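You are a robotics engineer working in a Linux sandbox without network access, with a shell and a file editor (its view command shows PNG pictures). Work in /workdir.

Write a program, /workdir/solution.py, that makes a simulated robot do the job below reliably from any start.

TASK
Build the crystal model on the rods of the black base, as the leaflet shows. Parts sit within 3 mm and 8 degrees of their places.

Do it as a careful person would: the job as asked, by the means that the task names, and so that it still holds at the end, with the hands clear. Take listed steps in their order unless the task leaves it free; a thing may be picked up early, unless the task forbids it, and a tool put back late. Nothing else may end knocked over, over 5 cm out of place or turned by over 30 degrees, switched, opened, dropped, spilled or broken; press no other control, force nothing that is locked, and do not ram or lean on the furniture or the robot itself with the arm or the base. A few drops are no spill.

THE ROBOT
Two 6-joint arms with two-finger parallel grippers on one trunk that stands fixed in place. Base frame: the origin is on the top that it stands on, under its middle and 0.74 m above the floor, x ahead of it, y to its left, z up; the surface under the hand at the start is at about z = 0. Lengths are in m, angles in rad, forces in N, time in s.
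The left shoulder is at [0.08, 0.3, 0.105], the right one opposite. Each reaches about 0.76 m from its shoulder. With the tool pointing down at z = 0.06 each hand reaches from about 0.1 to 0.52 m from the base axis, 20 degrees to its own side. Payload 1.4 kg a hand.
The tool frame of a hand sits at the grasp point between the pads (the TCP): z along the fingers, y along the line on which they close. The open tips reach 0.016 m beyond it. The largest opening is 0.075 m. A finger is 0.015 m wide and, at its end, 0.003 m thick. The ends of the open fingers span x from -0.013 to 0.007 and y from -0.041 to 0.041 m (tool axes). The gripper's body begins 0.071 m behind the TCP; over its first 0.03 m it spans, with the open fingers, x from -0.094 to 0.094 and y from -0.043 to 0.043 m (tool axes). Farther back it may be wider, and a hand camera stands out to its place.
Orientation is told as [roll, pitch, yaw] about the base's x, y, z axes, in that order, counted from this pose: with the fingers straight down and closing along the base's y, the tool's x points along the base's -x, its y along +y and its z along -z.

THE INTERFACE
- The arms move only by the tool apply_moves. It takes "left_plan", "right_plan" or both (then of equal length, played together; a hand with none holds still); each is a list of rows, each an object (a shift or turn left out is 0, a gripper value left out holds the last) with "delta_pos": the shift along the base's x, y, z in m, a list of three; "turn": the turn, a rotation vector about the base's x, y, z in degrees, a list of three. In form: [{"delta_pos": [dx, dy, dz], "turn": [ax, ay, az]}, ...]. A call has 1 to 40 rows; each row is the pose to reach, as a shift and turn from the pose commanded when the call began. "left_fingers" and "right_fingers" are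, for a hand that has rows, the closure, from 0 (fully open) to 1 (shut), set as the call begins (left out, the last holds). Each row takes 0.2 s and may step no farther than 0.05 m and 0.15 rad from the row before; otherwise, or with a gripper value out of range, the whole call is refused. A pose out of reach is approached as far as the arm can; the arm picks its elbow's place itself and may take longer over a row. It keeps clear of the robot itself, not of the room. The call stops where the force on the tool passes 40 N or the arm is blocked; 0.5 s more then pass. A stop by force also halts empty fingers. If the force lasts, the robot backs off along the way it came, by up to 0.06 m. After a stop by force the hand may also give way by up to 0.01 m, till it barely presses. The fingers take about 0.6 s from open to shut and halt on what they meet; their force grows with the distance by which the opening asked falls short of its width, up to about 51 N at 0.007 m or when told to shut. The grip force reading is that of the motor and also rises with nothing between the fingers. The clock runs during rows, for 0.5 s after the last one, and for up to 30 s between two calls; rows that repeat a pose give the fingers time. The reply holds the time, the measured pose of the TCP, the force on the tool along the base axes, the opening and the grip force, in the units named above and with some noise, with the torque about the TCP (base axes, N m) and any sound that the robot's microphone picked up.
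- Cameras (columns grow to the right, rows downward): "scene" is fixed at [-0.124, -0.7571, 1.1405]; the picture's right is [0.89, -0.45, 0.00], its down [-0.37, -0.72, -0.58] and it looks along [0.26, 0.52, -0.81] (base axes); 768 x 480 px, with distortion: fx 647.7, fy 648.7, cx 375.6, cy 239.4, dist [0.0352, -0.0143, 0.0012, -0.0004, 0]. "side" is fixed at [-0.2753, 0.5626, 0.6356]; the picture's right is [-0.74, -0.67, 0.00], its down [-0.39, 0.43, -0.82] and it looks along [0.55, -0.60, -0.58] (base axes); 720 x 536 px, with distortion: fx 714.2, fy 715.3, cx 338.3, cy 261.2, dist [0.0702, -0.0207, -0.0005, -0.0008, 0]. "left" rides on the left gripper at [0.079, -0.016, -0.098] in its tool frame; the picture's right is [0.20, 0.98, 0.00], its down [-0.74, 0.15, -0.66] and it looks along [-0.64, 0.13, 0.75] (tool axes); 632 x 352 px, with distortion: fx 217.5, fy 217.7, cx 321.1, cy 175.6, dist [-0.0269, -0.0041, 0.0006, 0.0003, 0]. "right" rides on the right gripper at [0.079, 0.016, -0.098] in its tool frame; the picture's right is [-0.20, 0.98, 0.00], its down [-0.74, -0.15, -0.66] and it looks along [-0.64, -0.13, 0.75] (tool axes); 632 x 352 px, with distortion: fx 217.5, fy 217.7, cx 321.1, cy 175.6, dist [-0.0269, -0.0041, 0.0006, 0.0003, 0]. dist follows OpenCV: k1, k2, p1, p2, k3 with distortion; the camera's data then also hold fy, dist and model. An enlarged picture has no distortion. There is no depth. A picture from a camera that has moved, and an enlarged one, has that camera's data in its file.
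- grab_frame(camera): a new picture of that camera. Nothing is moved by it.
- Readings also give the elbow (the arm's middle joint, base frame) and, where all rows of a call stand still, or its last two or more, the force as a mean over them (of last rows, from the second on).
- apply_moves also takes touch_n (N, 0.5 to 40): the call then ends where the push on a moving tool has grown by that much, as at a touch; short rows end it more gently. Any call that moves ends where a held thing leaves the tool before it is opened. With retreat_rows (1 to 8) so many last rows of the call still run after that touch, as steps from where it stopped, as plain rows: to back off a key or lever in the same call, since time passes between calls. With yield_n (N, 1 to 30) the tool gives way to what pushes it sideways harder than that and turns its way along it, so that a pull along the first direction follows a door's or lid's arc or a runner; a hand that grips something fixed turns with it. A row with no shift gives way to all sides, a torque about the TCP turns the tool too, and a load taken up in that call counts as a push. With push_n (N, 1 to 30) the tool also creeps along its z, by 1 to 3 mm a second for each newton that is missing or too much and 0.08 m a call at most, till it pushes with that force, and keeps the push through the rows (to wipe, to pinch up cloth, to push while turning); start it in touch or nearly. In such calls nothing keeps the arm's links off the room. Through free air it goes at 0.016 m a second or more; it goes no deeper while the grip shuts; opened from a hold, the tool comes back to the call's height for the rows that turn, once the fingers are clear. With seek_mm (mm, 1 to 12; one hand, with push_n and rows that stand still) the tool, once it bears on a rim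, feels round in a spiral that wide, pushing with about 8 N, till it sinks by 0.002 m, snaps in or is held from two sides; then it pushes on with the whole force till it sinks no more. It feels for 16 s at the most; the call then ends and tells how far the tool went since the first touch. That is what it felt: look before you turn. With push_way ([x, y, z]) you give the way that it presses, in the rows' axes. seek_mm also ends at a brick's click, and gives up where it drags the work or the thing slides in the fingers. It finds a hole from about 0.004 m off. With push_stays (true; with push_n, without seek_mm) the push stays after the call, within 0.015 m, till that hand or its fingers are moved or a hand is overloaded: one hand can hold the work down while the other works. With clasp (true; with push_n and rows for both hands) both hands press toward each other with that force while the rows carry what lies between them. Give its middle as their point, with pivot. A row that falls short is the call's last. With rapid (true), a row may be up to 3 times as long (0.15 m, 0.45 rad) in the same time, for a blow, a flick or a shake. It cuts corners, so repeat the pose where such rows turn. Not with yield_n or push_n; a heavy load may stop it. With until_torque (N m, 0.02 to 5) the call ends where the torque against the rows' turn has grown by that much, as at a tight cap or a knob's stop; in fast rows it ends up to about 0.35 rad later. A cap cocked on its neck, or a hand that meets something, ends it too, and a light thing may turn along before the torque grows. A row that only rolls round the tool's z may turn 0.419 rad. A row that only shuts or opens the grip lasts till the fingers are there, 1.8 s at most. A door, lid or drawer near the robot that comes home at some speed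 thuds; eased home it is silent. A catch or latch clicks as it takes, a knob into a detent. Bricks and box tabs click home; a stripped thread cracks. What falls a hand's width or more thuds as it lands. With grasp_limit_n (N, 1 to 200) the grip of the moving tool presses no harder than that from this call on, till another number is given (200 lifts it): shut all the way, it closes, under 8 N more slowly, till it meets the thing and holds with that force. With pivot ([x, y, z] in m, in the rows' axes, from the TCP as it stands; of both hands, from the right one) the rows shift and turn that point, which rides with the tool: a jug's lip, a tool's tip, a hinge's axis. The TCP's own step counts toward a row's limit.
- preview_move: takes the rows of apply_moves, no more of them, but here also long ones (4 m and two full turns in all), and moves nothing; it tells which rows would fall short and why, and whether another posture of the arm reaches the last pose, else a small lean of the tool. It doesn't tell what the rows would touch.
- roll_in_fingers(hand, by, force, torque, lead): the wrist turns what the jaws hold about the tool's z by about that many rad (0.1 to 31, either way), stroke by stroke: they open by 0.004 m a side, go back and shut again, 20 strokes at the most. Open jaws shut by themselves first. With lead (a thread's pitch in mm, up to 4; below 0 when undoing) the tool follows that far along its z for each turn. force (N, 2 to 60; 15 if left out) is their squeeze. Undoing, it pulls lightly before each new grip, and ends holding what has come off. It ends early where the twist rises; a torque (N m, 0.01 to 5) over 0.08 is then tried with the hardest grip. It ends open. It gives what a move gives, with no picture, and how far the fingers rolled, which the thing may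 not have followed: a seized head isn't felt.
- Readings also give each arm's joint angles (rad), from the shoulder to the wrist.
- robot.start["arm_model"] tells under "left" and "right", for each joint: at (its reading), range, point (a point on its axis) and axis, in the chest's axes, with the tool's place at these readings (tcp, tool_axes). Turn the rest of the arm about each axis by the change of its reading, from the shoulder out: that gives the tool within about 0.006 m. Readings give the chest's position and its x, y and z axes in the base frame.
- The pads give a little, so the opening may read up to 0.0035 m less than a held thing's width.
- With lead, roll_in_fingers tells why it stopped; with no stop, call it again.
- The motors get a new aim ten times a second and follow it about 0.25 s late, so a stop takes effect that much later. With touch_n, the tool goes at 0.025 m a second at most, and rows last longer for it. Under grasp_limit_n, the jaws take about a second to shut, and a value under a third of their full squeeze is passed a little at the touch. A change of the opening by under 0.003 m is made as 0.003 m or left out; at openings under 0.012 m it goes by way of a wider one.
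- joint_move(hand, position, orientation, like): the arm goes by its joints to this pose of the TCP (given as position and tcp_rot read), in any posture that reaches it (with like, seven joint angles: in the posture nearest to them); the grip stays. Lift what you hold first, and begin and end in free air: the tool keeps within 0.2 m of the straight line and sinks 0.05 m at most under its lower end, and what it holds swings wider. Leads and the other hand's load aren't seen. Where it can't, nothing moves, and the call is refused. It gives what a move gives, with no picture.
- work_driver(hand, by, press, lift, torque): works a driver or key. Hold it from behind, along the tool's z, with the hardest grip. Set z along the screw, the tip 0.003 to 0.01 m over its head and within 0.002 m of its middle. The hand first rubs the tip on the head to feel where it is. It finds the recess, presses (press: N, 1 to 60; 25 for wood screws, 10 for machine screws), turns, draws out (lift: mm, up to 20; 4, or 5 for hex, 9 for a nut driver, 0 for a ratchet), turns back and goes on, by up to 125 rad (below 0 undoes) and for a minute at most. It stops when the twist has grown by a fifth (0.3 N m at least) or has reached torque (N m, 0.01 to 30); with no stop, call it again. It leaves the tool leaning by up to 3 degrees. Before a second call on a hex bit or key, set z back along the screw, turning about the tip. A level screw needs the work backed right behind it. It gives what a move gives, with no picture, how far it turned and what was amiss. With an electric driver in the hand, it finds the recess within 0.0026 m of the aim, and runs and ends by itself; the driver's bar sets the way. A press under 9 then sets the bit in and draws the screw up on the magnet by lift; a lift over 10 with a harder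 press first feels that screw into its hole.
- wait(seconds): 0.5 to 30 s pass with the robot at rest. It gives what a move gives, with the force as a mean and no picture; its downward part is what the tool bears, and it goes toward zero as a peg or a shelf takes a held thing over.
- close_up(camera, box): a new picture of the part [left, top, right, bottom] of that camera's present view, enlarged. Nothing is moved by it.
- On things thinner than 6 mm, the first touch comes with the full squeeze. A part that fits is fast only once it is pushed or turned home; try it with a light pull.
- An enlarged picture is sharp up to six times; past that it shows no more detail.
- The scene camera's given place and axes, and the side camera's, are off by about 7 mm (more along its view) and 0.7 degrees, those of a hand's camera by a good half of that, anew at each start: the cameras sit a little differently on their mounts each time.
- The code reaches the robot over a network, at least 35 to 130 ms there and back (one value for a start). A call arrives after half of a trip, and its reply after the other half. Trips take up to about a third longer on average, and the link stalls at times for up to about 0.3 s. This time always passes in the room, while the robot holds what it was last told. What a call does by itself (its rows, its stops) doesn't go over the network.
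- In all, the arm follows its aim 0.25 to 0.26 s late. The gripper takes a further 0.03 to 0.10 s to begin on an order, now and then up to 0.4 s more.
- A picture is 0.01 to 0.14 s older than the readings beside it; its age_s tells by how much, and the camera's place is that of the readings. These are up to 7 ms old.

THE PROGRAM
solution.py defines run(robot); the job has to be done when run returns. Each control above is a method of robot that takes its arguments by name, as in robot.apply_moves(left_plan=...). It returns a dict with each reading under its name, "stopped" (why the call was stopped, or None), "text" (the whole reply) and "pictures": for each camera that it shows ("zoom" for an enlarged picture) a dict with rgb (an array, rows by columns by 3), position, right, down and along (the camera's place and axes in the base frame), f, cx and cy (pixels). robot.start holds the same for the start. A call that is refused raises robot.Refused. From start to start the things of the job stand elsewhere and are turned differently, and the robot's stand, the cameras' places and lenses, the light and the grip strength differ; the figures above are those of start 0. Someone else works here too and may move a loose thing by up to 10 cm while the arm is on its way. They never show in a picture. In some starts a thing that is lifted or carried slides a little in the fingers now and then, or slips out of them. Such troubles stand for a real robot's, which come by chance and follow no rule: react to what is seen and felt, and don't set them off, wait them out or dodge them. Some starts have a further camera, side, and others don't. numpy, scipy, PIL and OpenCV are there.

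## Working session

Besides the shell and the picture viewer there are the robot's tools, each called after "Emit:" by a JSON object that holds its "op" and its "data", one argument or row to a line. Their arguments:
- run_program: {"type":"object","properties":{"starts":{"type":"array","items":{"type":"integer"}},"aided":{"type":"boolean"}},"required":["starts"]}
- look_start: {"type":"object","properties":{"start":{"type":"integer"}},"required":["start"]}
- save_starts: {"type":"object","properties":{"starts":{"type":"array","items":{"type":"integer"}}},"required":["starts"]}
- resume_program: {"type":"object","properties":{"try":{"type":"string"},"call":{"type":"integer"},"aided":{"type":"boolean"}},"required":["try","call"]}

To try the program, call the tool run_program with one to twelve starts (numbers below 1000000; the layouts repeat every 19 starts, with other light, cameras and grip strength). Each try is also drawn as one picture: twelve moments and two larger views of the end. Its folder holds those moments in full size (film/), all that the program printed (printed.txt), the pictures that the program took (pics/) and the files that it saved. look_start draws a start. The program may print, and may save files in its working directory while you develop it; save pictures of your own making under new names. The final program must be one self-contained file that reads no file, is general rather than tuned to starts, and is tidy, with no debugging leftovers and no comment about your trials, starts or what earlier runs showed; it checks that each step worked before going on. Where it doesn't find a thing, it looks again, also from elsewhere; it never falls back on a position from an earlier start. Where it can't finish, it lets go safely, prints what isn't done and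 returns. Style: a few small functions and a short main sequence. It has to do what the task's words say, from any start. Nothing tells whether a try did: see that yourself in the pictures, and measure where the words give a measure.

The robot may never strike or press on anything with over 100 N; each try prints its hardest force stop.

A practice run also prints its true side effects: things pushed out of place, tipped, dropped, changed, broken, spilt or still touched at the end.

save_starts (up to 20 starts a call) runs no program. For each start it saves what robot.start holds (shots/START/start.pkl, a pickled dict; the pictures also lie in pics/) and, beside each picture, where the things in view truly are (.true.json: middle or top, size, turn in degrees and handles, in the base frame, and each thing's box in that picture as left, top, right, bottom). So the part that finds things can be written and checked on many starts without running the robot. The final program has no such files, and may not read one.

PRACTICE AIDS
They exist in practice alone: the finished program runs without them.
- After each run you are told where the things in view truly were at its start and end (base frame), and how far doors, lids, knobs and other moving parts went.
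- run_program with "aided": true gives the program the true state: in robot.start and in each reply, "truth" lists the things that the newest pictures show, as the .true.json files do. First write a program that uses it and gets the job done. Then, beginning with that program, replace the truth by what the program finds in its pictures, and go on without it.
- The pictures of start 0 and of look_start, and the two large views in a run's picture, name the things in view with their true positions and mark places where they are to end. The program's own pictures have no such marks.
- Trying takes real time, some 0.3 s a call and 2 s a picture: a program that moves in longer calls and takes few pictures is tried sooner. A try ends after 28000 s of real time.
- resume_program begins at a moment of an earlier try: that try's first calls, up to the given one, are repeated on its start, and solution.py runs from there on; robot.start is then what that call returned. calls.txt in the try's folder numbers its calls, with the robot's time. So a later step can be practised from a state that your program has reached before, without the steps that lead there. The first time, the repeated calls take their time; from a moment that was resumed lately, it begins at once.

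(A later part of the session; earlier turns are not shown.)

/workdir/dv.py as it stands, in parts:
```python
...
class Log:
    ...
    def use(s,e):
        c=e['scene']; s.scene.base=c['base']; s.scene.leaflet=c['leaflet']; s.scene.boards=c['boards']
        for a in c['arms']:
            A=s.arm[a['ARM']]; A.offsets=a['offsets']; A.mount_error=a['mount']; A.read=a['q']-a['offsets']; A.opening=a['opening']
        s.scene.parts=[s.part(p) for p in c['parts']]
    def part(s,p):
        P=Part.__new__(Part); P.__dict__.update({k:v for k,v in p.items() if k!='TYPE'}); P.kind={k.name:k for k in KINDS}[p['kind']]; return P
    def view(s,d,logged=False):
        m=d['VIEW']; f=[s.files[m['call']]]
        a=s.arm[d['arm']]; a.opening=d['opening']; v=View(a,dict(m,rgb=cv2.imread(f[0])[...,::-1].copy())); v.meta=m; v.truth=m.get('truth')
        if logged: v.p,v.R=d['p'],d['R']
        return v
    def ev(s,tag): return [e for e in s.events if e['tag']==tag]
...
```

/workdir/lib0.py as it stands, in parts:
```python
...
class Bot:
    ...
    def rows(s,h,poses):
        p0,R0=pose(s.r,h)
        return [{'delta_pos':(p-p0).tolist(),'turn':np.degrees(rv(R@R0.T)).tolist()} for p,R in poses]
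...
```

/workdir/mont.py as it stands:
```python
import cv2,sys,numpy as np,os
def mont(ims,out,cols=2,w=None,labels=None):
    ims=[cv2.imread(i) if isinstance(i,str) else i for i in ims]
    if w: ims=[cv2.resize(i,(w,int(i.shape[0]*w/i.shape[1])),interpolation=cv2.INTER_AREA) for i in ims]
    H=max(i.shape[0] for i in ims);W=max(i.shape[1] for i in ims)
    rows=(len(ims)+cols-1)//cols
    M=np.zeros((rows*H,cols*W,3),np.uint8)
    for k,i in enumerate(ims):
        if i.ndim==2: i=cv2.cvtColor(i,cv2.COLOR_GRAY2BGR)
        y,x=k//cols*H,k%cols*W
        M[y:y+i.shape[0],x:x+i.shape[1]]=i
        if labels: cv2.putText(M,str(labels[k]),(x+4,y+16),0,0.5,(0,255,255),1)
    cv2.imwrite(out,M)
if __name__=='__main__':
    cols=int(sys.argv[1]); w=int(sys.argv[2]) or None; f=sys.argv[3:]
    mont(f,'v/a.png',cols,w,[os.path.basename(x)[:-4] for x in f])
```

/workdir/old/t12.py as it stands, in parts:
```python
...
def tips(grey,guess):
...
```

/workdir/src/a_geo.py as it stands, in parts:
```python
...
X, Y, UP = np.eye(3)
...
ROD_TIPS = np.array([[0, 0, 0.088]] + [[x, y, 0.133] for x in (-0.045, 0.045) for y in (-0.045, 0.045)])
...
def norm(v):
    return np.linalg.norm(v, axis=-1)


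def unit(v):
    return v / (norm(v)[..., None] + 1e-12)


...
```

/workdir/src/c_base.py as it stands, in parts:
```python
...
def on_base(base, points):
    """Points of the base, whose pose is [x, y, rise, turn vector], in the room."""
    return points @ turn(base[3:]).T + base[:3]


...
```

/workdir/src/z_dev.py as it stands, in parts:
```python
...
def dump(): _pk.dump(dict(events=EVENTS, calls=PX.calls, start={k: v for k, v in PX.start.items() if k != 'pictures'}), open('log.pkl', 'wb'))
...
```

```bash
cd /workdir && grep -v "inspect\|sight base" runs/011_start52/out.txt | cut -c1-165 | grep -B42 -A8 "would not go" | head -70; grep -h "misfit" runs/011*/out.txt | cut -c1-150
```

```text
[280 402s cpu49 real617] gauge change [2.2723 0.0854 1.4665] tilt 0.0 held [-3.4384  1.0164  4.4114]
[285 405s cpu49 real624]    view right rod [-1.1444 -0.1032 -1.2625] part [-2.9871  0.685  -1.5798] [0.51 0.41]
[286 405s cpu49 real625]    view left rod [-0.0369 -0.1184  0.0953] part [0.1518 0.1432 0.1198] [0.66 0.69]
[286 405s cpu49 real625] gauge change [ 1.5992 -1.4316 -0.0422] tilt 0.0 held [-3.5173  1.2217  4.3153]
[288 406s cpu49 real628]    view right rod [-0.1743 -0.4584 -1.2152] part [-2.9464  0.6917 -1.5447] [0.55 0.4 ]
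[289 406s cpu50 real630]    view left rod [-0.2137 -0.7938  0.5886] part [-0.1104 -0.1052 -0.22  ] [0.67 0.7 ]
[289 406s cpu50 real630] gauge change [ 2.3319 -2.296   0.3574] tilt 0.0 held [-3.3628  1.0676  4.4687]
[291 408s cpu50 real633]    view right rod [-2.855   0.9987 -0.4054] part [-2.495   0.936  -0.2801] [0.53 0.41]
[292 408s cpu50 real634]    view left rod [-1.8046 -0.102  -2.8098] part [-0.1539 -0.3699  0.2702] [0.68 0.69]
[292 408s cpu50 real634] gauge change [-0.5669 -0.4468 -1.7037] tilt 0.0 held [-3.6126  0.6847  4.3122]
[293 409s cpu50 real636]    sink [ 0.3456  0.1228 27.6662] short 3.0 [-0.7, 1.6, 0.5]
[294 410s cpu50 real637]    sink [-0.0491 -0.1755 26.363 ] short 4.7 [2.3, -0.8, 2.7]
[295 410s cpu50 real638]    sink [ 0.1122 -0.1194 20.8581] short 2.2 [2.5, 1.8, 1.7]
[296 411s cpu50 real640]    sink [ 0.801  -0.9442 19.2865] short 3.6 [0.9, -0.3, 0.8]
[297 412s cpu50 real641]    sink [-0.8165 -0.5367 13.7252] short 1.1 [3.2, -0.2, 2.4]
[298 413s cpu50 real642]    sink [ 0.0057 -0.2465 10.8888] short 1.2 [3.3, -1.0, 2.2]
[299 413s cpu50 real644]    sink [ 1.4839 -0.6772 10.7427] short 4.1 [2.5, -0.9, 2.5]
[300 414s cpu50 real645]    sink [ 1.4833 -0.2541 10.6813] short 7.0 [1.4, -2.1, 2.2]
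[301 415s cpu50 real647]    sink [ 1.4826 -0.2523 10.5872] short 9.9 [-0.4, -1.0, 2.6]
[302 416s cpu50 real649]    sink [ 1.2807 -0.5462 10.4728] short 12.8 [0.6, 0.1, 4.7]
[303 416s cpu50 real651]    sink [ 1.2847 -0.4443 10.3724] short 15.7 [-1.1, 1.1, 4.2]
[304 417s cpu50 real653]    sink [ 0.7595 -1.2664 10.27  ] short 18.6 [-0.9, 0.2, 5.4]
[305 418s cpu50 real654]    sink [ 1.1733 -0.954  10.0744] short 21.4 [0.2, -0.2, 7.3]
[305 418s cpu50 real654] MISSED [ 1.1733 -0.954   0.0744]
[313 422s cpu50 real667]    view right rod [-2.3622  0.8716 -0.2449] part [-2.6715  0.7831 -1.1674] [0.52 0.41]
[314 422s cpu50 real668]    view left rod [-0.4697  0.7287 -1.5132] part [-0.0701  0.3451 -0.5202] [0.68 0.68]
[314 422s cpu50 real668] gauge change [ 0.253  -0.0433 -0.1197] tilt 0.0 held [-3.1582  0.9145  4.6625]
[315 423s cpu50 real670]    sink [ 0.9175 -0.8597 29.4645] short 2.7 [0.7, 0.4, 1.1]
[316 424s cpu50 real671]    sink [-0.0207 -0.4518 26.1084] short 2.3 [-1.2, 1.4, -1.5]
[317 425s cpu50 real672]    sink [ 0.154   0.7555 23.5665] short 2.8 [0.6, -0.8, 1.9]
[318 426s cpu50 real674]    sink [-0.2348  0.0302 20.3686] short 2.6 [-0.7, 0.7, 0.2]
[319 426s cpu50 real675]    sink [ 0.0186 -0.3912 14.3725] short 0 [0.6, 0.5, 2.4]
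[320 427s cpu50 real676]    sink [ 0.0881  0.8154 11.1684] short 0 [1.8, -1.7, 1.6]
[321 428s cpu50 real678]    sink [ 1.7318 -0.0171 10.7053] short 2.5 [1.7, -0.1, 1.2]
[322 429s cpu50 real680]    sink [ 1.5217 -0.3173 10.6111] short 5.4 [0.9, 0.2, 2.7]
[323 429s cpu50 real682]    sink [ 1.7385  0.1901 10.509 ] short 8.3 [1.3, 0.0, 3.0]
[324 430s cpu50 real684]    sink [ 1.3169 -0.7171 10.2993] short 11.1 [-2.4, 1.0, 2.3]
[325 431s cpu50 real685]    sink [ 1.2076 -1.1324 10.1923] short 14.0 [-1.2, -0.1, 4.6]
[326 432s cpu50 real687]    sink [ 2.1489 -0.2253  9.8726] short 16.7 [-4.4, 1.3, 4.4]
[327 432s cpu50 real689]    sink [ 1.7063 -1.6506  9.6783] short 19.5 [-0.5, 0.7, 7.3]
[328 433s cpu50 real690]    sink [ 2.1095 -1.6509  9.3886] short 22.2 [1.3, 0.8, 8.5]
[328 433s cpu50 real690] MISSED [ 2.1095 -1.6509 -0.6114]
[331 434s cpu50 real695] TROUBLE the green ball would not go on the rod
[338 445s cpu52 real715] approach green ball 4 cost 0.41 heading -40.0 lean 35.0 depth 0.083 of 0.121
[341 458s cpu52 real735] watcher 161 cost [1.36 1.44] elev 23.0 dist 0.265
[344 460s cpu52 real740]    view right rod [ 0.4287 -0.2491 -0.2825] part [-2.1482  0.1817 -1.3082] [0.6  0.37]
[345 460s cpu52 real741]    view left rod [ 1.5249 -0.2535  2.774 ] part [-0.3882  0.3052  0.1917] [0.6 0.7]
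[345 460s cpu52 real741] gauge change [ 2.4388 -0.9105  1.8136] tilt 0.0 held [-3.1989  0.9556  4.6222]
[349 463s cpu53 real746]    view right rod [-2.2705 -0.0636 -1.5984] part [-2.1484  0.067  -1.7799] [0.58 0.37]
[350 463s cpu53 real748]    view left rod [0.6531 0.95   0.0295] part [ 0.1627 -0.0477  0.6745] [0.58 0.69]
[350 463s cpu53 real748] gauge change [ 0.2675  1.146  -0.4186] tilt 0.0 held [-3.7211  1.0255  4.1684]
[49 96s cpu17 real155] misfit mm [1.7 1.7 1.5 0.9 2.2 1.8 1.  1.6 2.8 1.  1.1 2.6 0.7 3.1]
[49 96s cpu16 real145] misfit mm [2.4 1.4 1.7 1.4 1.9 8.7 2.2 1.8 1.5 2.6 1.  0.7 1.3 1.1]
[102 199s cpu30 real286] misfit mm [1.8 1.4 4.  1.  3.6 2.  0.8 1.5 1.6 2.3 1.9 1.4 2.2 2.9]
[49 103s cpu16 real153] misfit mm [2.6 1.8 3.5 1.4 1.  2.3 2.  4.2 1.6 4.9 0.3 0.8 2.3 2.9]
[49 109s cpu16 real165] misfit mm [7.3 0.5 1.5 1.5 0.9 2.7 2.5 2.2 2.  3.3 0.6 0.9 2.6 1. ]
[49 107s cpu16 real156] misfit mm [0.7 3.2 0.7 1.7 1.  1.3 0.9 1.7 2.9 1.  2.  2.2 3.1 2.2]
[49 107s cpu16 real162] misfit mm [1.2 1.1 1.7 1.5 1.  0.5 3.2 1.  0.8 1.8 1.1 1.2 0.5 2.1]
[49 94s cpu16 real150] misfit mm [5.  1.2 0.8 0.7 1.1 1.9 1.8 2.  0.4 1.2 1.6 4.5 2.2 1.3]
[49 92s cpu16 real143] misfit mm [2.8 0.4 0.7 1.1 1.5 1.7 2.1 2.9 2.8 2.8 1.7 0.8 1.5 2.5]
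```

```bash
cd /workdir && cat > g1.py <<'E'
# collect first-of-series gauge pairs with the true gap
from dv import *
import copy
def pairs(runs,first=True):
    for run in runs:
        L=Log(run); G=L.ev('gauge'); prev=-99; i=0
        cal=L.ev('cal')[-1]; L.use(cal)
        while i+1<len(G):
            a,b=G[i],G[i+1]
            if b['call']!=a['call']+1 or a['eye']==b['eye']: i+=1; continue
            i+=2
            new=not any(c[1]=='close_up' for c in L.calls[a['call']-1-6:a['call']-1][-5:] if False) and a['call']-prev>8
            prev=a['call']
            if first and not new: continue
            P=L.part(a['part']); T=(a['view']['VIEW']['truth'] or [])+(b['view']['VIEW']['truth'] or [])
            base=[t for t in T if t['name']=='model base']; pt=[t for t in T if t['name']==P.kind.name and norm(np.array(t['centre'])-P.centre)<0.04]
            if not base or not pt: continue
            B=np.array([*base[0]['centre'][:2],0,0,0,np.radians(base[0]['yaw'])]); tips=on_base(B,ROD_TIPS); tip=tips[norm(tips-a['tip']).argmin()]
            arm=copy.copy(L.arm[a['arm']['ARM']]); arm.read=a['arm']['q']-arm.offsets; arm.opening=a['arm']['opening']
            vs={e['eye']==arm.name:L.view(e['view'],True) for e in (a,b)}; es={e['eye']==arm.name:e for e in (a,b)}
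            yield dict(run=run,call=a['call'],part=P,tip=a['tip'],arm=arm,own=vs[True],watch=vs[False],gap=np.array(pt[0]['centre'])-tip,tilt=pt[0]['tilt'],yaw=pt[0]['yaw'],ev=es,L=L)
RUNS=['011_start%d'%n for n in (22,30,38,42,43,45,52)]+['010_start%d'%n for n in (28,30,35)]
if __name__=='__main__':
    out=[]
    for g in pairs(RUNS):
        L=g.pop('L'); rows=[];gaps=[]
        for own,v in (True,g['own']),(False,g['watch']):
            e=g['ev'][own]; c=e['seen']['centre']; sight=unit(c-v.p); side=unit(np.cross(sight,UP)); rows+=[10*side,np.cross(side,sight)]; gaps+=[r@(c-e['rod']) for r in rows[-2:]]
        est=np.linalg.lstsq(np.array(rows),np.array(gaps),rcond=None)[0]
        print(g['run'],g['call'],g['part'].kind.name[:5],'tilt',g['tilt'],'prior err',((g['part'].centre-g['tip']-g['gap'])*1000).round(1),'gauge err',((est-g['gap'])*1000).round(1),np.round([g['ev'][k]['scores'][:2] for k in (True,False)],2).ravel())
        out.append(g)
    pickle.dump(None,open('/tmp/x','wb'))
E
python3 g1.py
```

```text
011_start22 142 orang tilt 0 prior err [ 2.1 -0.5 -2. ] gauge err [ -0.5   0.6 -15.4] [0.72 0.52 0.66 0.33]
011_start22 208 purpl tilt 179 prior err [-0.2 -0.5  1.1] gauge err [0.4 0.9 1. ] [0.76 0.63 0.67 0.47]
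011_start22 253 green tilt 1 prior err [ 3.1  0.8 -0.5] gauge err [0.2 1.4 0. ] [0.59 0.68 0.73 0.48]
011_start22 292 green tilt 3 prior err [ 1.  -1.7 -0.7] gauge err [ 0.8 -0.3 -1.1] [0.69 0.64 0.66 0.4 ]
011_start22 331 green tilt 2 prior err [-0.2  0.5  0.4] gauge err [ 0.5  0.8 -0.6] [0.66 0.63 0.61 0.46]
011_start22 363 green tilt 2 prior err [ 0.7  2.5 -0.5] gauge err [-0.4  0.8 -0.6] [0.69 0.7  0.5  0.44]
011_start22 414 white tilt 0 prior err [-11.1   1.7   0.9] gauge err [ 25.  -11.9  18.4] [0.54 0.3  0.69 0.43]
011_start22 547 white tilt 1 prior err [ 1.   0.2 -0.5] gauge err [-4.9  0.7 -5.8] [0.51 0.33 0.54 0.25]
011_start22 574 white tilt 17 prior err [-1.1  0.2 38.2] gauge err [  5.4 -12.7  48.3] [0.61 0.39 0.67 0.34]
011_start30 201 orang tilt 3 prior err [-18.9  -8.4  44.9] gauge err [-12.4 -11.5  21.3] [0.27 0.46 0.5  0.34]
011_start30 220 orang tilt 1 prior err [29.4 -5.6 47.4] gauge err [17.7  8.5 39.7] [0.58 0.43 0.57 0.39]
011_start38 140 orang tilt 1 prior err [-0.8  0.8  1.4] gauge err [ 0.3 -0.3  0.1] [0.81 0.47 0.63 0.35]
011_start38 178 purpl tilt 1 prior err [ 2.4  2.5 -0.3] gauge err [-0.9  0.1  0.7] [0.69 0.72 0.66 0.52]
011_start38 218 green tilt 1 prior err [-0.7 -1.4  1.2] gauge err [ 0.3  0.6 -0.7] [0.65 0.67 0.75 0.47]
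011_start38 280 green tilt 1 prior err [-2.  2.  0.] gauge err [-0.7  0.1 -0.3] [0.66 0.64 0.6  0.51]
011_start38 327 green tilt 1 prior err [ 3.2  1.3 -1.3] gauge err [-0.3 -0.3  0.1] [0.61 0.7  0.7  0.51]
011_start38 366 green tilt 1 prior err [-0.7 -0.5  2.5] gauge err [-0.6 -0.8 -0.7] [0.6  0.71 0.69 0.47]
011_start38 418 white tilt 0 prior err [ -0.7 -60.8   0.3] gauge err [ 21.8 -18.5  -1.8] [0.22 0.27 0.59 0.29]
011_start38 434 white tilt 1 prior err [-1.1  1.5 -0.1] gauge err [-23.2  -4.   12.7] [0.71 0.53 0.72 0.28]
011_start38 513 white tilt 1 prior err [ 0.8  2.  -4.9] gauge err [-1.2  2.2 -8.8] [0.61 0.34 0.68 0.37]
011_start38 644 white tilt 2 prior err [-0.8 -1.9 -3.8] gauge err [-10.5   9.6 -16.8] [0.79 0.3  0.77 0.4 ]
011_start38 753 white tilt 1 prior err [ 0.1  1.1 -1.6] gauge err [ 26.  -15.7 -10.5] [0.77 0.36 0.72 0.27]
011_start38 776 white tilt 20 prior err [  9.6 -21.   -4.8] gauge err [ 15.7 -16.8 -27. ] [0.68 0.32 0.74 0.22]
011_start38 882 white tilt 4 prior err [-1.7  0.   0.5] gauge err [-3.6  0.6 -0.6] [0.78 0.28 0.69 0.28]
011_start38 903 white tilt 2 prior err [ 3.8  6.5 36.6] gauge err [ 2.3 21.9 44.1] [0.53 0.53 0.62 0.31]
011_start42 146 orang tilt 1 prior err [ 1.7  0.7 -0.3] gauge err [-0.1  1.2  1.6] [0.78 0.53 0.68 0.34]
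011_start42 189 purpl tilt 1 prior err [-0.2 -0.6  1.4] gauge err [0.5 0.  0.8] [0.72 0.68 0.73 0.53]
011_start42 244 green tilt 1 prior err [ 2.2 -3.1 -0.9] gauge err [ 0.8  0.3 -0.9] [0.52 0.67 0.8  0.53]
011_start42 287 green tilt 1 prior err [0.7 1.3 2.4] gauge err [ 0.5  0.4 -0.3] [0.71 0.68 0.47 0.46]
011_start42 320 green tilt 1 prior err [1.  1.1 2.6] gauge err [ 0.   0.9 -0.5] [0.74 0.67 0.61 0.51]
011_start42 366 green tilt 1 prior err [0.1 1.1 0.9] gauge err [ 0.8  0.5 -0.4] [0.7  0.66 0.56 0.49]
011_start42 400 white tilt 0 prior err [ 0.3 -2.3  0.4] gauge err [-19.5 -17.4   5.3] [0.61 0.3  0.82 0.36]
011_start42 554 white tilt 1 prior err [-0.5 -2.6 -1. ] gauge err [ -9.5   3.9 -17.9] [0.59 0.31 0.83 0.34]
011_start42 613 white tilt 0 prior err [-0.7  1.1  2.1] gauge err [-8.5  5.2 -5.3] [0.58 0.52 0.58 0.33]
011_start42 724 white tilt 1 prior err [1.2 2.3 1.8] gauge err [14.1 -5.6 -5.6] [0.58 0.5  0.61 0.29]
011_start42 936 white tilt 4 prior err [ 3.4 -2.8 -1.4] gauge err [-0.3  0.7 -1.2] [0.63 0.41 0.84 0.35]
011_start43 147 orang tilt 1 prior err [ 2.1 -0.8  0.3] gauge err [-0.1  0.4  1.2] [0.79 0.56 0.65 0.41]
011_start43 188 purpl tilt 1 prior err [-1.2 -0.3  2.9] gauge err [0.9 1.  1.3] [0.75 0.68 0.73 0.47]
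011_start43 227 green tilt 0 prior err [0.4 3.9 2.3] gauge err [-0.4  0.3 -0.5] [0.7  0.63 0.62 0.52]
011_start43 264 green tilt 0 prior err [-0.6  0.3  1.7] gauge err [ 0.8  0.3 -1.1] [0.67 0.66 0.8  0.5 ]
011_start43 303 green tilt 1 prior err [1.9 2.1 3. ] gauge err [ 0.9  0.1 -0.4] [0.71 0.72 0.52 0.5 ]
011_start43 346 green tilt 1 prior err [0.2 1.1 3.3] gauge err [ 0.7  0.2 -0.3] [0.65 0.72 0.69 0.53]
011_start43 389 white tilt 0 prior err [-0.4  0.6  1. ] gauge err [ 10.7 -13.6 -13.7] [0.59 0.42 0.68 0.27]
011_start43 526 white tilt 0 prior err [ 6.3 -1.1  1.8] gauge err [-11.1 -21.3   7.9] [0.57 0.32 0.77 0.39]
011_start43 653 white tilt 1 prior err [27.3 16.   1.8] gauge err [10.7  8.9 14.8] [0.4  0.29 0.47 0.41]
011_start45 145 orang tilt 0 prior err [ 2.6  0.6 -0.4] gauge err [ -0.1  -1.5 -13.7] [0.76 0.48 0.67 0.38]
011_start45 225 purpl tilt 179 prior err [ 0.7 -1.6  0.3] gauge err [ 0.3 -0.6  0.4] [0.79 0.75 0.72 0.49]
011_start45 265 green tilt 1 prior err [-0.4 -0.7  0. ] gauge err [ 0.1  0.2 -0.3] [0.56 0.61 0.66 0.45]
011_start45 296 green tilt 2 prior err [2.1 0.8 1. ] gauge err [ 0.2 -0.7 -0.7] [0.69 0.67 0.68 0.55]
011_start45 340 green tilt 0 prior err [26.3 37.6  0.4] gauge err [31.1 35.8  1.7] [0.47 0.7  0.42 0.58]
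011_start45 437 green tilt 1 prior err [27.9 38.5 -0.5] gauge err [25.9 32.9  4.3] [0.44 0.68 0.4  0.48]
011_start45 465 green tilt 1 prior err [26.6 32.5  4.8] gauge err [26.4 33.2  5. ] [0.45 0.69 0.39 0.48]
011_start45 491 green tilt 2 prior err [ 3.4 -1.4 -0.4] gauge err [ 0.1 -0.5 -1.4] [0.74 0.67 0.69 0.48]
011_start45 535 green tilt 0 prior err [ 2.3 -2.4  1.8] gauge err [-1.   0.2  1.2] [0.61 0.69 0.58 0.6 ]
011_start45 583 white tilt 1 prior err [ 1.5 -3.5  1.6] gauge err [  9.9   8.3 -10.2] [0.59 0.37 0.76 0.28]
011_start45 607 white tilt 6 prior err [ 7.   0.  23.7] gauge err [11.2  5.4 22.5] [0.56 0.41 0.67 0.31]
011_start52 146 orang tilt 0 prior err [ 4.2 -0.6  0.4] gauge err [-0.1 -0.1  1.1] [0.77 0.54 0.64 0.32]
011_start52 189 purpl tilt 1 prior err [1.6 1.  0.8] gauge err [-0.7  0.8  0.4] [0.72 0.72 0.64 0.42]
011_start52 237 green tilt 2 prior err [ 1.1 -2.4  0.1] gauge err [-0.1 -0.9 -0.6] [0.68 0.7  0.71 0.47]
011_start52 279 green tilt 1 prior err [ 3.2 -0.1  0.9] gauge err [ 0.9 -0.1 -0.6] [0.66 0.69 0.52 0.39]
011_start52 313 green tilt 1 prior err [-3.2  2.4  0.2] gauge err [-3.4  2.5  0.3] [0.68 0.68 0.52 0.41]
011_start52 344 green tilt 5 prior err [ 2.7 -1.2  0.9] gauge err [ 0.3 -0.3 -0.9] [0.6  0.7  0.6  0.37]
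011_start52 424 green tilt 3 prior err [ 0.9 -0.1  3.5] gauge err [-0.2  0.6  0.3] [0.63 0.7  0.68 0.39]
011_start52 479 green tilt 3 prior err [0.2 1.3 2.6] gauge err [ 0.4  0.3 -0.1] [0.67 0.69 0.68 0.57]
011_start52 519 white tilt 1 prior err [-0.6 -0.2  0.7] gauge err [ 22.8 -13.7 -23.9] [0.66 0.3  0.71 0.38]
011_start52 624 white tilt 1 prior err [-0.2 -0.5  0.2] gauge err [ 24.6 -14.2 -14.6] [0.69 0.31 0.67 0.23]
011_start52 659 white tilt 39 prior err [-1.  -2.9 27.2] gauge err [-0.8  0.8 25.5] [0.16 0.4  0.67 0.34]
011_start52 676 white tilt 31 prior err [14.2 -1.9 28.4] gauge err [14.7  0.7 31.6] [0.69 0.27 0.63 0.3 ]
011_start52 806 white tilt 1 prior err [1.6 1.  3. ] gauge err [-9.3  2.7  5.2] [0.48 0.33 0.65 0.33]
011_start52 952 white tilt 1 prior err [0.6 1.6 3. ] gauge err [-7.2  2.9  1.5] [0.48 0.44 0.67 0.28]
010_start28 146 orang tilt 0 prior err [1.1 0.9 0.4] gauge err [0.8 1.  0.9] [0.82 0.48 0.68 0.35]
010_start28 201 purpl tilt 1 prior err [ 1.4  1.7 -0.1] gauge err [-0.2  0.8  1. ] [0.77 0.66 0.7  0.34]
010_start28 248 green tilt 2 prior err [ 0.9  0.9 -1. ] gauge err [ 1.3  0.5 -0.5] [0.7  0.61 0.66 0.41]
010_start28 265 green tilt 2 prior err [1.4 0.9 0.2] gauge err [ 0.7 -0.5 -1.3] [0.71 0.58 0.67 0.41]
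010_start28 290 green tilt 2 prior err [ 1.1  0.2 -1.9] gauge err [ 0.9 -0.3 -0.9] [0.67 0.58 0.66 0.41]
010_start28 333 green tilt 2 prior err [ 1.7 -0.5 -1.2] gauge err [ 0.5 -0.2 -0.4] [0.65 0.69 0.72 0.45]
010_start28 363 green tilt 2 prior err [ 0.2  0.1 -0.9] gauge err [ 0.2  0.1 -0.2] [0.63 0.69 0.71 0.43]
010_start30 150 orang tilt 1 prior err [ 0.3 -0.4 -0.2] gauge err [0.3 0.6 0.7] [0.77 0.49 0.63 0.42]
010_start30 201 purpl tilt 2 prior err [-0.1  2.6 -0.3] gauge err [-0.8 -0.3  1. ] [0.78 0.7  0.68 0.42]
010_start30 247 green tilt 1 prior err [-0.2 -0.3  0.6] gauge err [-0.1  0.2 -0.2] [0.61 0.66 0.66 0.44]
010_start30 294 green tilt 4 prior err [-1.3  3.9  2.6] gauge err [-0.4  0.6 -0.5] [0.66 0.63 0.69 0.51]
010_start35 140 orang tilt 1 prior err [ 0.8 -0.   1. ] gauge err [0.4 0.8 0.8] [0.83 0.51 0.74 0.29]
010_start35 194 purpl tilt 1 prior err [-0.1  0.2  1.8] gauge err [-0.2  0.5  1.4] [0.79 0.71 0.69 0.35]
010_start35 236 green tilt 0 prior err [-2.  -0.3  1.5] gauge err [-1.4 -0.4 -0.5] [0.7  0.67 0.65 0.47]
010_start35 281 green tilt 0 prior err [1.1 0.9 1.9] gauge err [ 0.2  0.5 -0.8] [0.66 0.67 0.65 0.48]
```

```bash
cd /workdir && ls && wc -l src/*.py && cat src/a_geo.py src/b_arm.py
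```

```text
build.sh
cal.pkl
cal2.pkl
chk.py
chk2.py
dv.py
ed.py
g1.py
lib0.py
mont.py
old
pic.py
pics
plot.py
runs
shots
solution.py
src
start0
t1.py
t10.py
t11.py
t12.py
t13.py
t2.py
t3.py
t4.py
t5.py
t6.py
t7.py
t8.py
t9.py
v
vis0.py
x1.py
x2.py
x3.py
x4.py
  113 src/a_geo.py
  170 src/b_arm.py
  106 src/c_base.py
  166 src/d_room.py
  125 src/e_setup.py
  159 src/f_parts.py
   95 src/g_find.py
  119 src/h_plan.py
  236 src/i_hand.py
  114 src/j_main.py
   46 src/z_dev.py
 1449 total
"""Builds the CsCl crystal model: threads spacers and balls on the rods in the leaflet's order."""
from contextlib import suppress
from functools import partial

import cv2
import numpy as np
from scipy.optimize import least_squares
from scipy.spatial import cKDTree
from scipy.spatial.transform import Rotation

X, Y, UP = np.eye(3)
RNG = np.random.default_rng(0)

# The kit.
PLATE_TOP, PLATE_HALF, SQUARE_HALF = 0.012, 0.075, 0.0445
ROD_RADIUS = 0.003
ROD_TIPS = np.array([[0, 0, 0.088]] + [[x, y, 0.133] for x in (-0.045, 0.045) for y in (-0.045, 0.045)])
BOARD_HALF, BOARD_TOP = np.array([0.065, 0.12]), 0.012
LEAFLET_HALF, LEAFLET_SLANT, LEAFLET_LEAN = 0.21, 0.31, 0.555

# The arms.
DOWN = np.diag([-1.0, 1.0, -1.0])
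UPPER_ARM, FOREARM, CRANK = 0.264, np.hypot(0.245, 0.06), np.arctan2(0.06, 0.245)
WRIST_LINK, TCP_FROM_WRIST = 0.074, np.array([0.044, 0, 0.1662])
LIMITS = np.array([[-2.0, -1.5, 0.45, -1.5, -1.5, -2.0], [2.0, 2.0, 2.98, 1.5, 1.5, 2.0]])
FINGERTIPS = np.array([[0.0053, -0.039, 0.016], [0.0053, 0.039, 0.016]])
WIDEST = 0.075


# ---------------------------------------------------------------- geometry

def norm(v):
    return np.linalg.norm(v, axis=-1)


def unit(v):
    return v / (norm(v)[..., None] + 1e-12)


def turn(vector):
    return Rotation.from_rotvec(vector).as_matrix()


def turn_of(matrix):
    return Rotation.from_matrix(matrix).as_rotvec()


def about(axis, angle):
    return turn(np.multiply.outer(angle, axis))


def grid(*axes):
    return np.stack(np.meshgrid(*axes, indexing="ij"), -1)


def placed(points, p, R):
    """Points of a body at each of the given poses."""
    return points @ np.swapaxes(R, -1, -2) + p[..., None, :]


def hand_axes(heading, lean):
    """Tool axes with level jaws, the fingers leaning from straight down toward the heading."""
    return about(UP, heading) @ about(Y, -lean) @ DOWN


def links(side, q):
    """Shoulder, elbow, end of the forearm and wrist for the joint angles q."""
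    yaw, lift, bend, pitch = q.T[:4]
    out = np.stack([np.cos(yaw), np.sin(yaw), 0 * yaw], -1)
    chain = [np.array([0.06, 0.3 * side, 0.105]) + 0.02 * out]
    for length, angle in (UPPER_ARM, lift), (FOREARM, lift + bend - CRANK), (WRIST_LINK, lift + bend + pitch):
        chain.append(chain[-1] + length * (out * np.sin(angle)[..., None] + UP * np.cos(angle)[..., None]))
    return np.stack(chain)


def forward(side, q):
    yaw, lift, bend, pitch, sway, roll = q.T
    R = about(UP, yaw) @ about(Y, lift + bend + pitch - np.pi) @ about(X, sway) @ about(UP, roll) @ DOWN
    return links(side, q)[-1] + R @ TCP_FROM_WRIST, R


def inverse(side, p, R):
    """Joint angles for tool poses; a pose out of reach gives a stretched arm, outside LIMITS."""
    x, y, z = (p - R @ TCP_FROM_WRIST - [0.06, 0.3 * side, 0.105]).T
    yaw = np.arctan2(y, x)
    M = about(UP, -yaw) @ R
    lean, sway = np.arctan2(M[..., 0, 2], -M[..., 2, 2]), np.arcsin(np.clip(M[..., 1, 2], -1, 1))
    M = about(X, -sway) @ about(Y, lean) @ M @ DOWN
    r, z = np.hypot(x, y) - 0.02 - WRIST_LINK * np.sin(lean), z + WRIST_LINK * np.cos(lean)
    cosine = (r * r + z * z - UPPER_ARM ** 2 - FOREARM ** 2) / (2 * UPPER_ARM * FOREARM)
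    elbow = np.arccos(np.clip(cosine, -1, 1))
    lift = np.arctan2(r, z) - np.arctan2(FOREARM * np.sin(elbow), UPPER_ARM + FOREARM * np.cos(elbow))
    bend = elbow + CRANK
    return np.stack([yaw, lift, bend, np.pi - lean - lift - bend, sway, np.arctan2(M[..., 1, 0], M[..., 0, 0])], -1)


def shell(low, high, step):
    """Points on the faces of a box."""
    points = grid(*[np.linspace(a, b, int((b - a) / step) + 2) for a, b in zip(low, high)]).reshape(-1, 3)
    return points[(np.isclose(points, low) | np.isclose(points, high)).any(1)]


def hand_pieces(side, opening):
    """Surface points of the two fingers, the slide, the motors, the strut and the camera, in the tool frame."""
    finger = np.unique(np.vstack([shell([max(-0.006 - back, -0.095), opening / 2, 0.016 - back],
                                        [0.007, opening / 2 + min(0.003 + 0.33 * back, 0.026), 0.016 - back], 0.009)
                                  for back in np.arange(0, 0.08, 0.007)]), axis=0)
    slide = max(0.044, opening / 2 + 0.026)
    return [finger, finger * [1, -1, 1],
            shell([-0.097, -slide, -0.08], [0.007, slide, -0.064], 0.012),
            shell([-0.1, -0.036, -0.2], [-0.014, 0.036, -0.087], 0.025),
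            shell([-0.015, -0.018, -0.122], [0.075, 0.018, -0.11], 0.015),
            shell([0.071, -0.018 * side - 0.016, -0.124], [0.103, -0.018 * side + 0.016, -0.092], 0.012)]


# ---------------------------------------------------------------- arms

class Trouble(Exception):
    """A step did not work out."""


class Arm:
    """One arm. Its poses are true ones: the readings corrected by the calibration."""

    def __init__(self, robot, name, side):
        self.robot, self.name, self.side = robot, name, side
        self.offsets, self.mount_error = np.zeros(6), np.zeros(6)
        self.held = None
        self.take(robot.start)
        self.command = self.read

    def take(self, reply):
        R = Rotation.from_euler("xyz", reply[self.name + "_tcp_rot"]).as_matrix() @ DOWN
        self.read = inverse(self.side, np.array(reply[self.name + "_position"]), R)
        self.opening = reply[self.name + "_opening"]

    @property
    def q(self):
        return self.read + self.offsets

    @property
    def pose(self):
        return forward(self.side, self.q)

    def mount(self, error):
        """The camera's place and axes (right, down, along) in the tool frame."""
        along, right = unit(np.array([[-0.6427, 0.1333 * self.side, 0.7545], [0.2031 * self.side, 0.9792, 0]]))
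        axes = np.array([right, np.cross(along, right), along]).T
        return [0.0786, -0.016 * self.side, -0.0982] + error[:3], turn(error[3:]) @ axes

    def camera(self, q, error=None):
        p, R = forward(self.side, q)
        place, axes = self.mount(self.mount_error if error is None else error)
        return p + R @ place, R @ axes

    def leeway(self, q):
        """How far the joints are from their nearest limit; negative out of reach."""
        return np.min([np.minimum(a - LIMITS[0], LIMITS[1] - a) for a in (q, q - self.offsets)], axis=(0, -1))

    def shape(self):
        return np.vstack([*hand_pieces(self.side, self.opening), *([self.held.box(0.005)] if self.held else [])])

    def body(self, q):
        """Points on the hand and points along the links, for each posture."""
        joints = links(self.side, q)
        bones = np.concatenate([np.linspace(joints[k], joints[k + 1], 9, axis=1) for k in range(3)], axis=1)
        return placed(self.shape()[::7], *forward(self.side, q)), bones

    def own_room(self, q):
        """Gap between the hand and its own upper arm."""
        hand, bones = self.body(q)
        return norm(hand[:, :, None] - bones[:, None, :9]).min((1, 2)) - 0.04

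    def play(self, commands, **options):
        """Send joint commands as rows."""
        (p0, R0), (p, R) = forward(self.side, self.command), forward(self.side, np.array(commands))
        rows = [{"delta_pos": d.tolist(), "turn": t.tolist()} for d, t in zip(p - p0, np.degrees(turn_of(R @ R0.T)))]
        reply = self.robot.apply_moves(**{self.name + "_plan": rows}, **options)
        self.take(reply)
        self.command = self.read if reply["stopped"] else commands[-1]
        if reply["stopped"]:
            raise Trouble(f"the {self.name} arm stopped: {reply['stopped']}")

    def travel(self, waypoints):
        """Move through free air, joint by joint in step."""
        commands = [self.command]
        for goal in waypoints:
            p, R = forward(self.side, np.linspace(commands[-1], goal - self.offsets, 20))
            stride = max(norm(np.diff(p, axis=0)).max() / 0.04, norm(turn_of(R[1:] @ R[:-1].swapaxes(1, 2))).max() / 0.13)
            commands += list(np.linspace(commands[-1], goal - self.offsets, int(20 * stride) + 2)[1:])
        commands.append(commands[-1])
        for first in range(1, len(commands), 40):
            self.play(commands[first:first + 40])
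        self.command = self.command + 0.3 * (self.read - self.command)

    def slide(self, p, R, stride=0.012, **options):
        """Move straight to a pose nearby, allowing for the present lag behind the command."""
        p0, R0 = self.pose
        swing = turn_of(R @ R0.T)
        t = np.linspace(0, 1, min(int(max(norm(p - p0) / stride, norm(swing) / 0.08)) + 2, 41))[1:, None]
        path = inverse(self.side, p0 + t * (p - p0), turn(t * swing) @ R0)
        self.play(path + self.command - self.q, **options)

    def settle(self, p, R, tolerance=0.001, tries=5):
        for _ in range(tries):
            if norm(self.pose[0] - p) > tolerance:
                self.slide(p, R)

    def jaws(self, opening, force=200, rows=3):
        self.play([self.command] * rows, grasp_limit_n=force, **{self.name + "_fingers": 1 - opening / WIDEST})

    def look(self, points=None, border=12):
        """A picture from this hand, enlarged on the points if there are any."""
        if points is None:
            return View(self, self.robot.grab_frame(camera=self.name)["pictures"][self.name])
        pixels = wide_pixels(points, *self.camera(self.q))
        low, high = pixels.min(0) - border, pixels.max(0) + border
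        size = np.minimum(PICTURE * max(*(high - low) / PICTURE, 1 / 6), PICTURE)
        corner = np.clip((low + high - size) / 2, 0, PICTURE - size)
        reply = self.robot.close_up(camera=self.name, box=[int(v) for v in (*corner, *corner + size)])
        return View(self, reply["pictures"]["zoom"])


# ---------------------------------------------------------------- pictures

PICTURE, FOCAL, CENTRE = np.array([632, 352]), 217.5, np.array([321.1, 175.6])


def wide_pixels(points, p, R):
    local = (points - p[..., None, :]) @ R
    return CENTRE + FOCAL * local[..., :2] / np.maximum(local[..., 2:], 1e-3)


def blur(image, sigma):
    return cv2.GaussianBlur(image, (0, 0), sigma)


class View:
    """A hand camera's picture without distortion, with the place that it was taken from."""

    def __init__(self, arm, picture):
        self.arm, self.f, self.centre = arm, picture["f"], np.array([picture["cx"], picture["cy"]])
        self.rgb = picture["rgb"].astype(np.float32)
        if "dist" in picture:
            K = np.array([[self.f, 0, self.centre[0]], [0, self.f, self.centre[1]], [0, 0, 1]])
            self.rgb = cv2.undistort(self.rgb, K, np.array(picture["dist"]))
        self.grey = self.rgb.mean(2)
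        self.opening = arm.opening
        place, axes = arm.mount(np.zeros(6))
        tool = np.array([picture[k] for k in ("right", "down", "along")]).T @ axes.T
        self.read = inverse(arm.side, picture["position"] - tool @ place, tool)
        self.place()

    def place(self):
        self.p, self.R = self.arm.camera(self.read + self.arm.offsets)

    def past_hand(self, image):
        """The image with NaN where the camera's own hand is in the way."""
        place, axes = self.arm.mount(self.arm.mount_error)
        image = image.copy()
        for piece in hand_pieces(self.arm.side, self.opening - 0.003)[:3]:
            pixels = (wide_pixels(piece, place, axes) - CENTRE) * self.f / FOCAL + self.centre
            cv2.fillConvexPoly(image, cv2.convexHull(np.int32(pixels)), [np.nan] * 4)
        return image

    def pixels(self, points):
        local = (points - self.p) @ self.R
        return self.centre + self.f * local[..., :2] / np.maximum(local[..., 2:], 1e-3)

    def rays(self, pixels):
        flat = (pixels - self.centre) / self.f
        return unit(flat @ self.R.T[:2] + self.R[:, 2])

    def scale(self, point):
        """Pixels to the metre at a point."""
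        return self.f / norm(point - self.p)

    def at(self, image, points):
        """The image's values where the points appear; NaN outside the picture."""
        pixels = self.pixels(points).reshape(-1, 2).astype(np.float32)
        table = np.resize(pixels, (len(pixels) // 1024 + 1, 1024, 2))
        values = cv2.remap(image, table, None, cv2.INTER_LINEAR, borderValue=[np.nan] * 4)
        return values.reshape(-1, *image.shape[2:])[:len(pixels)].reshape(points.shape[:-1] + image.shape[2:])
```

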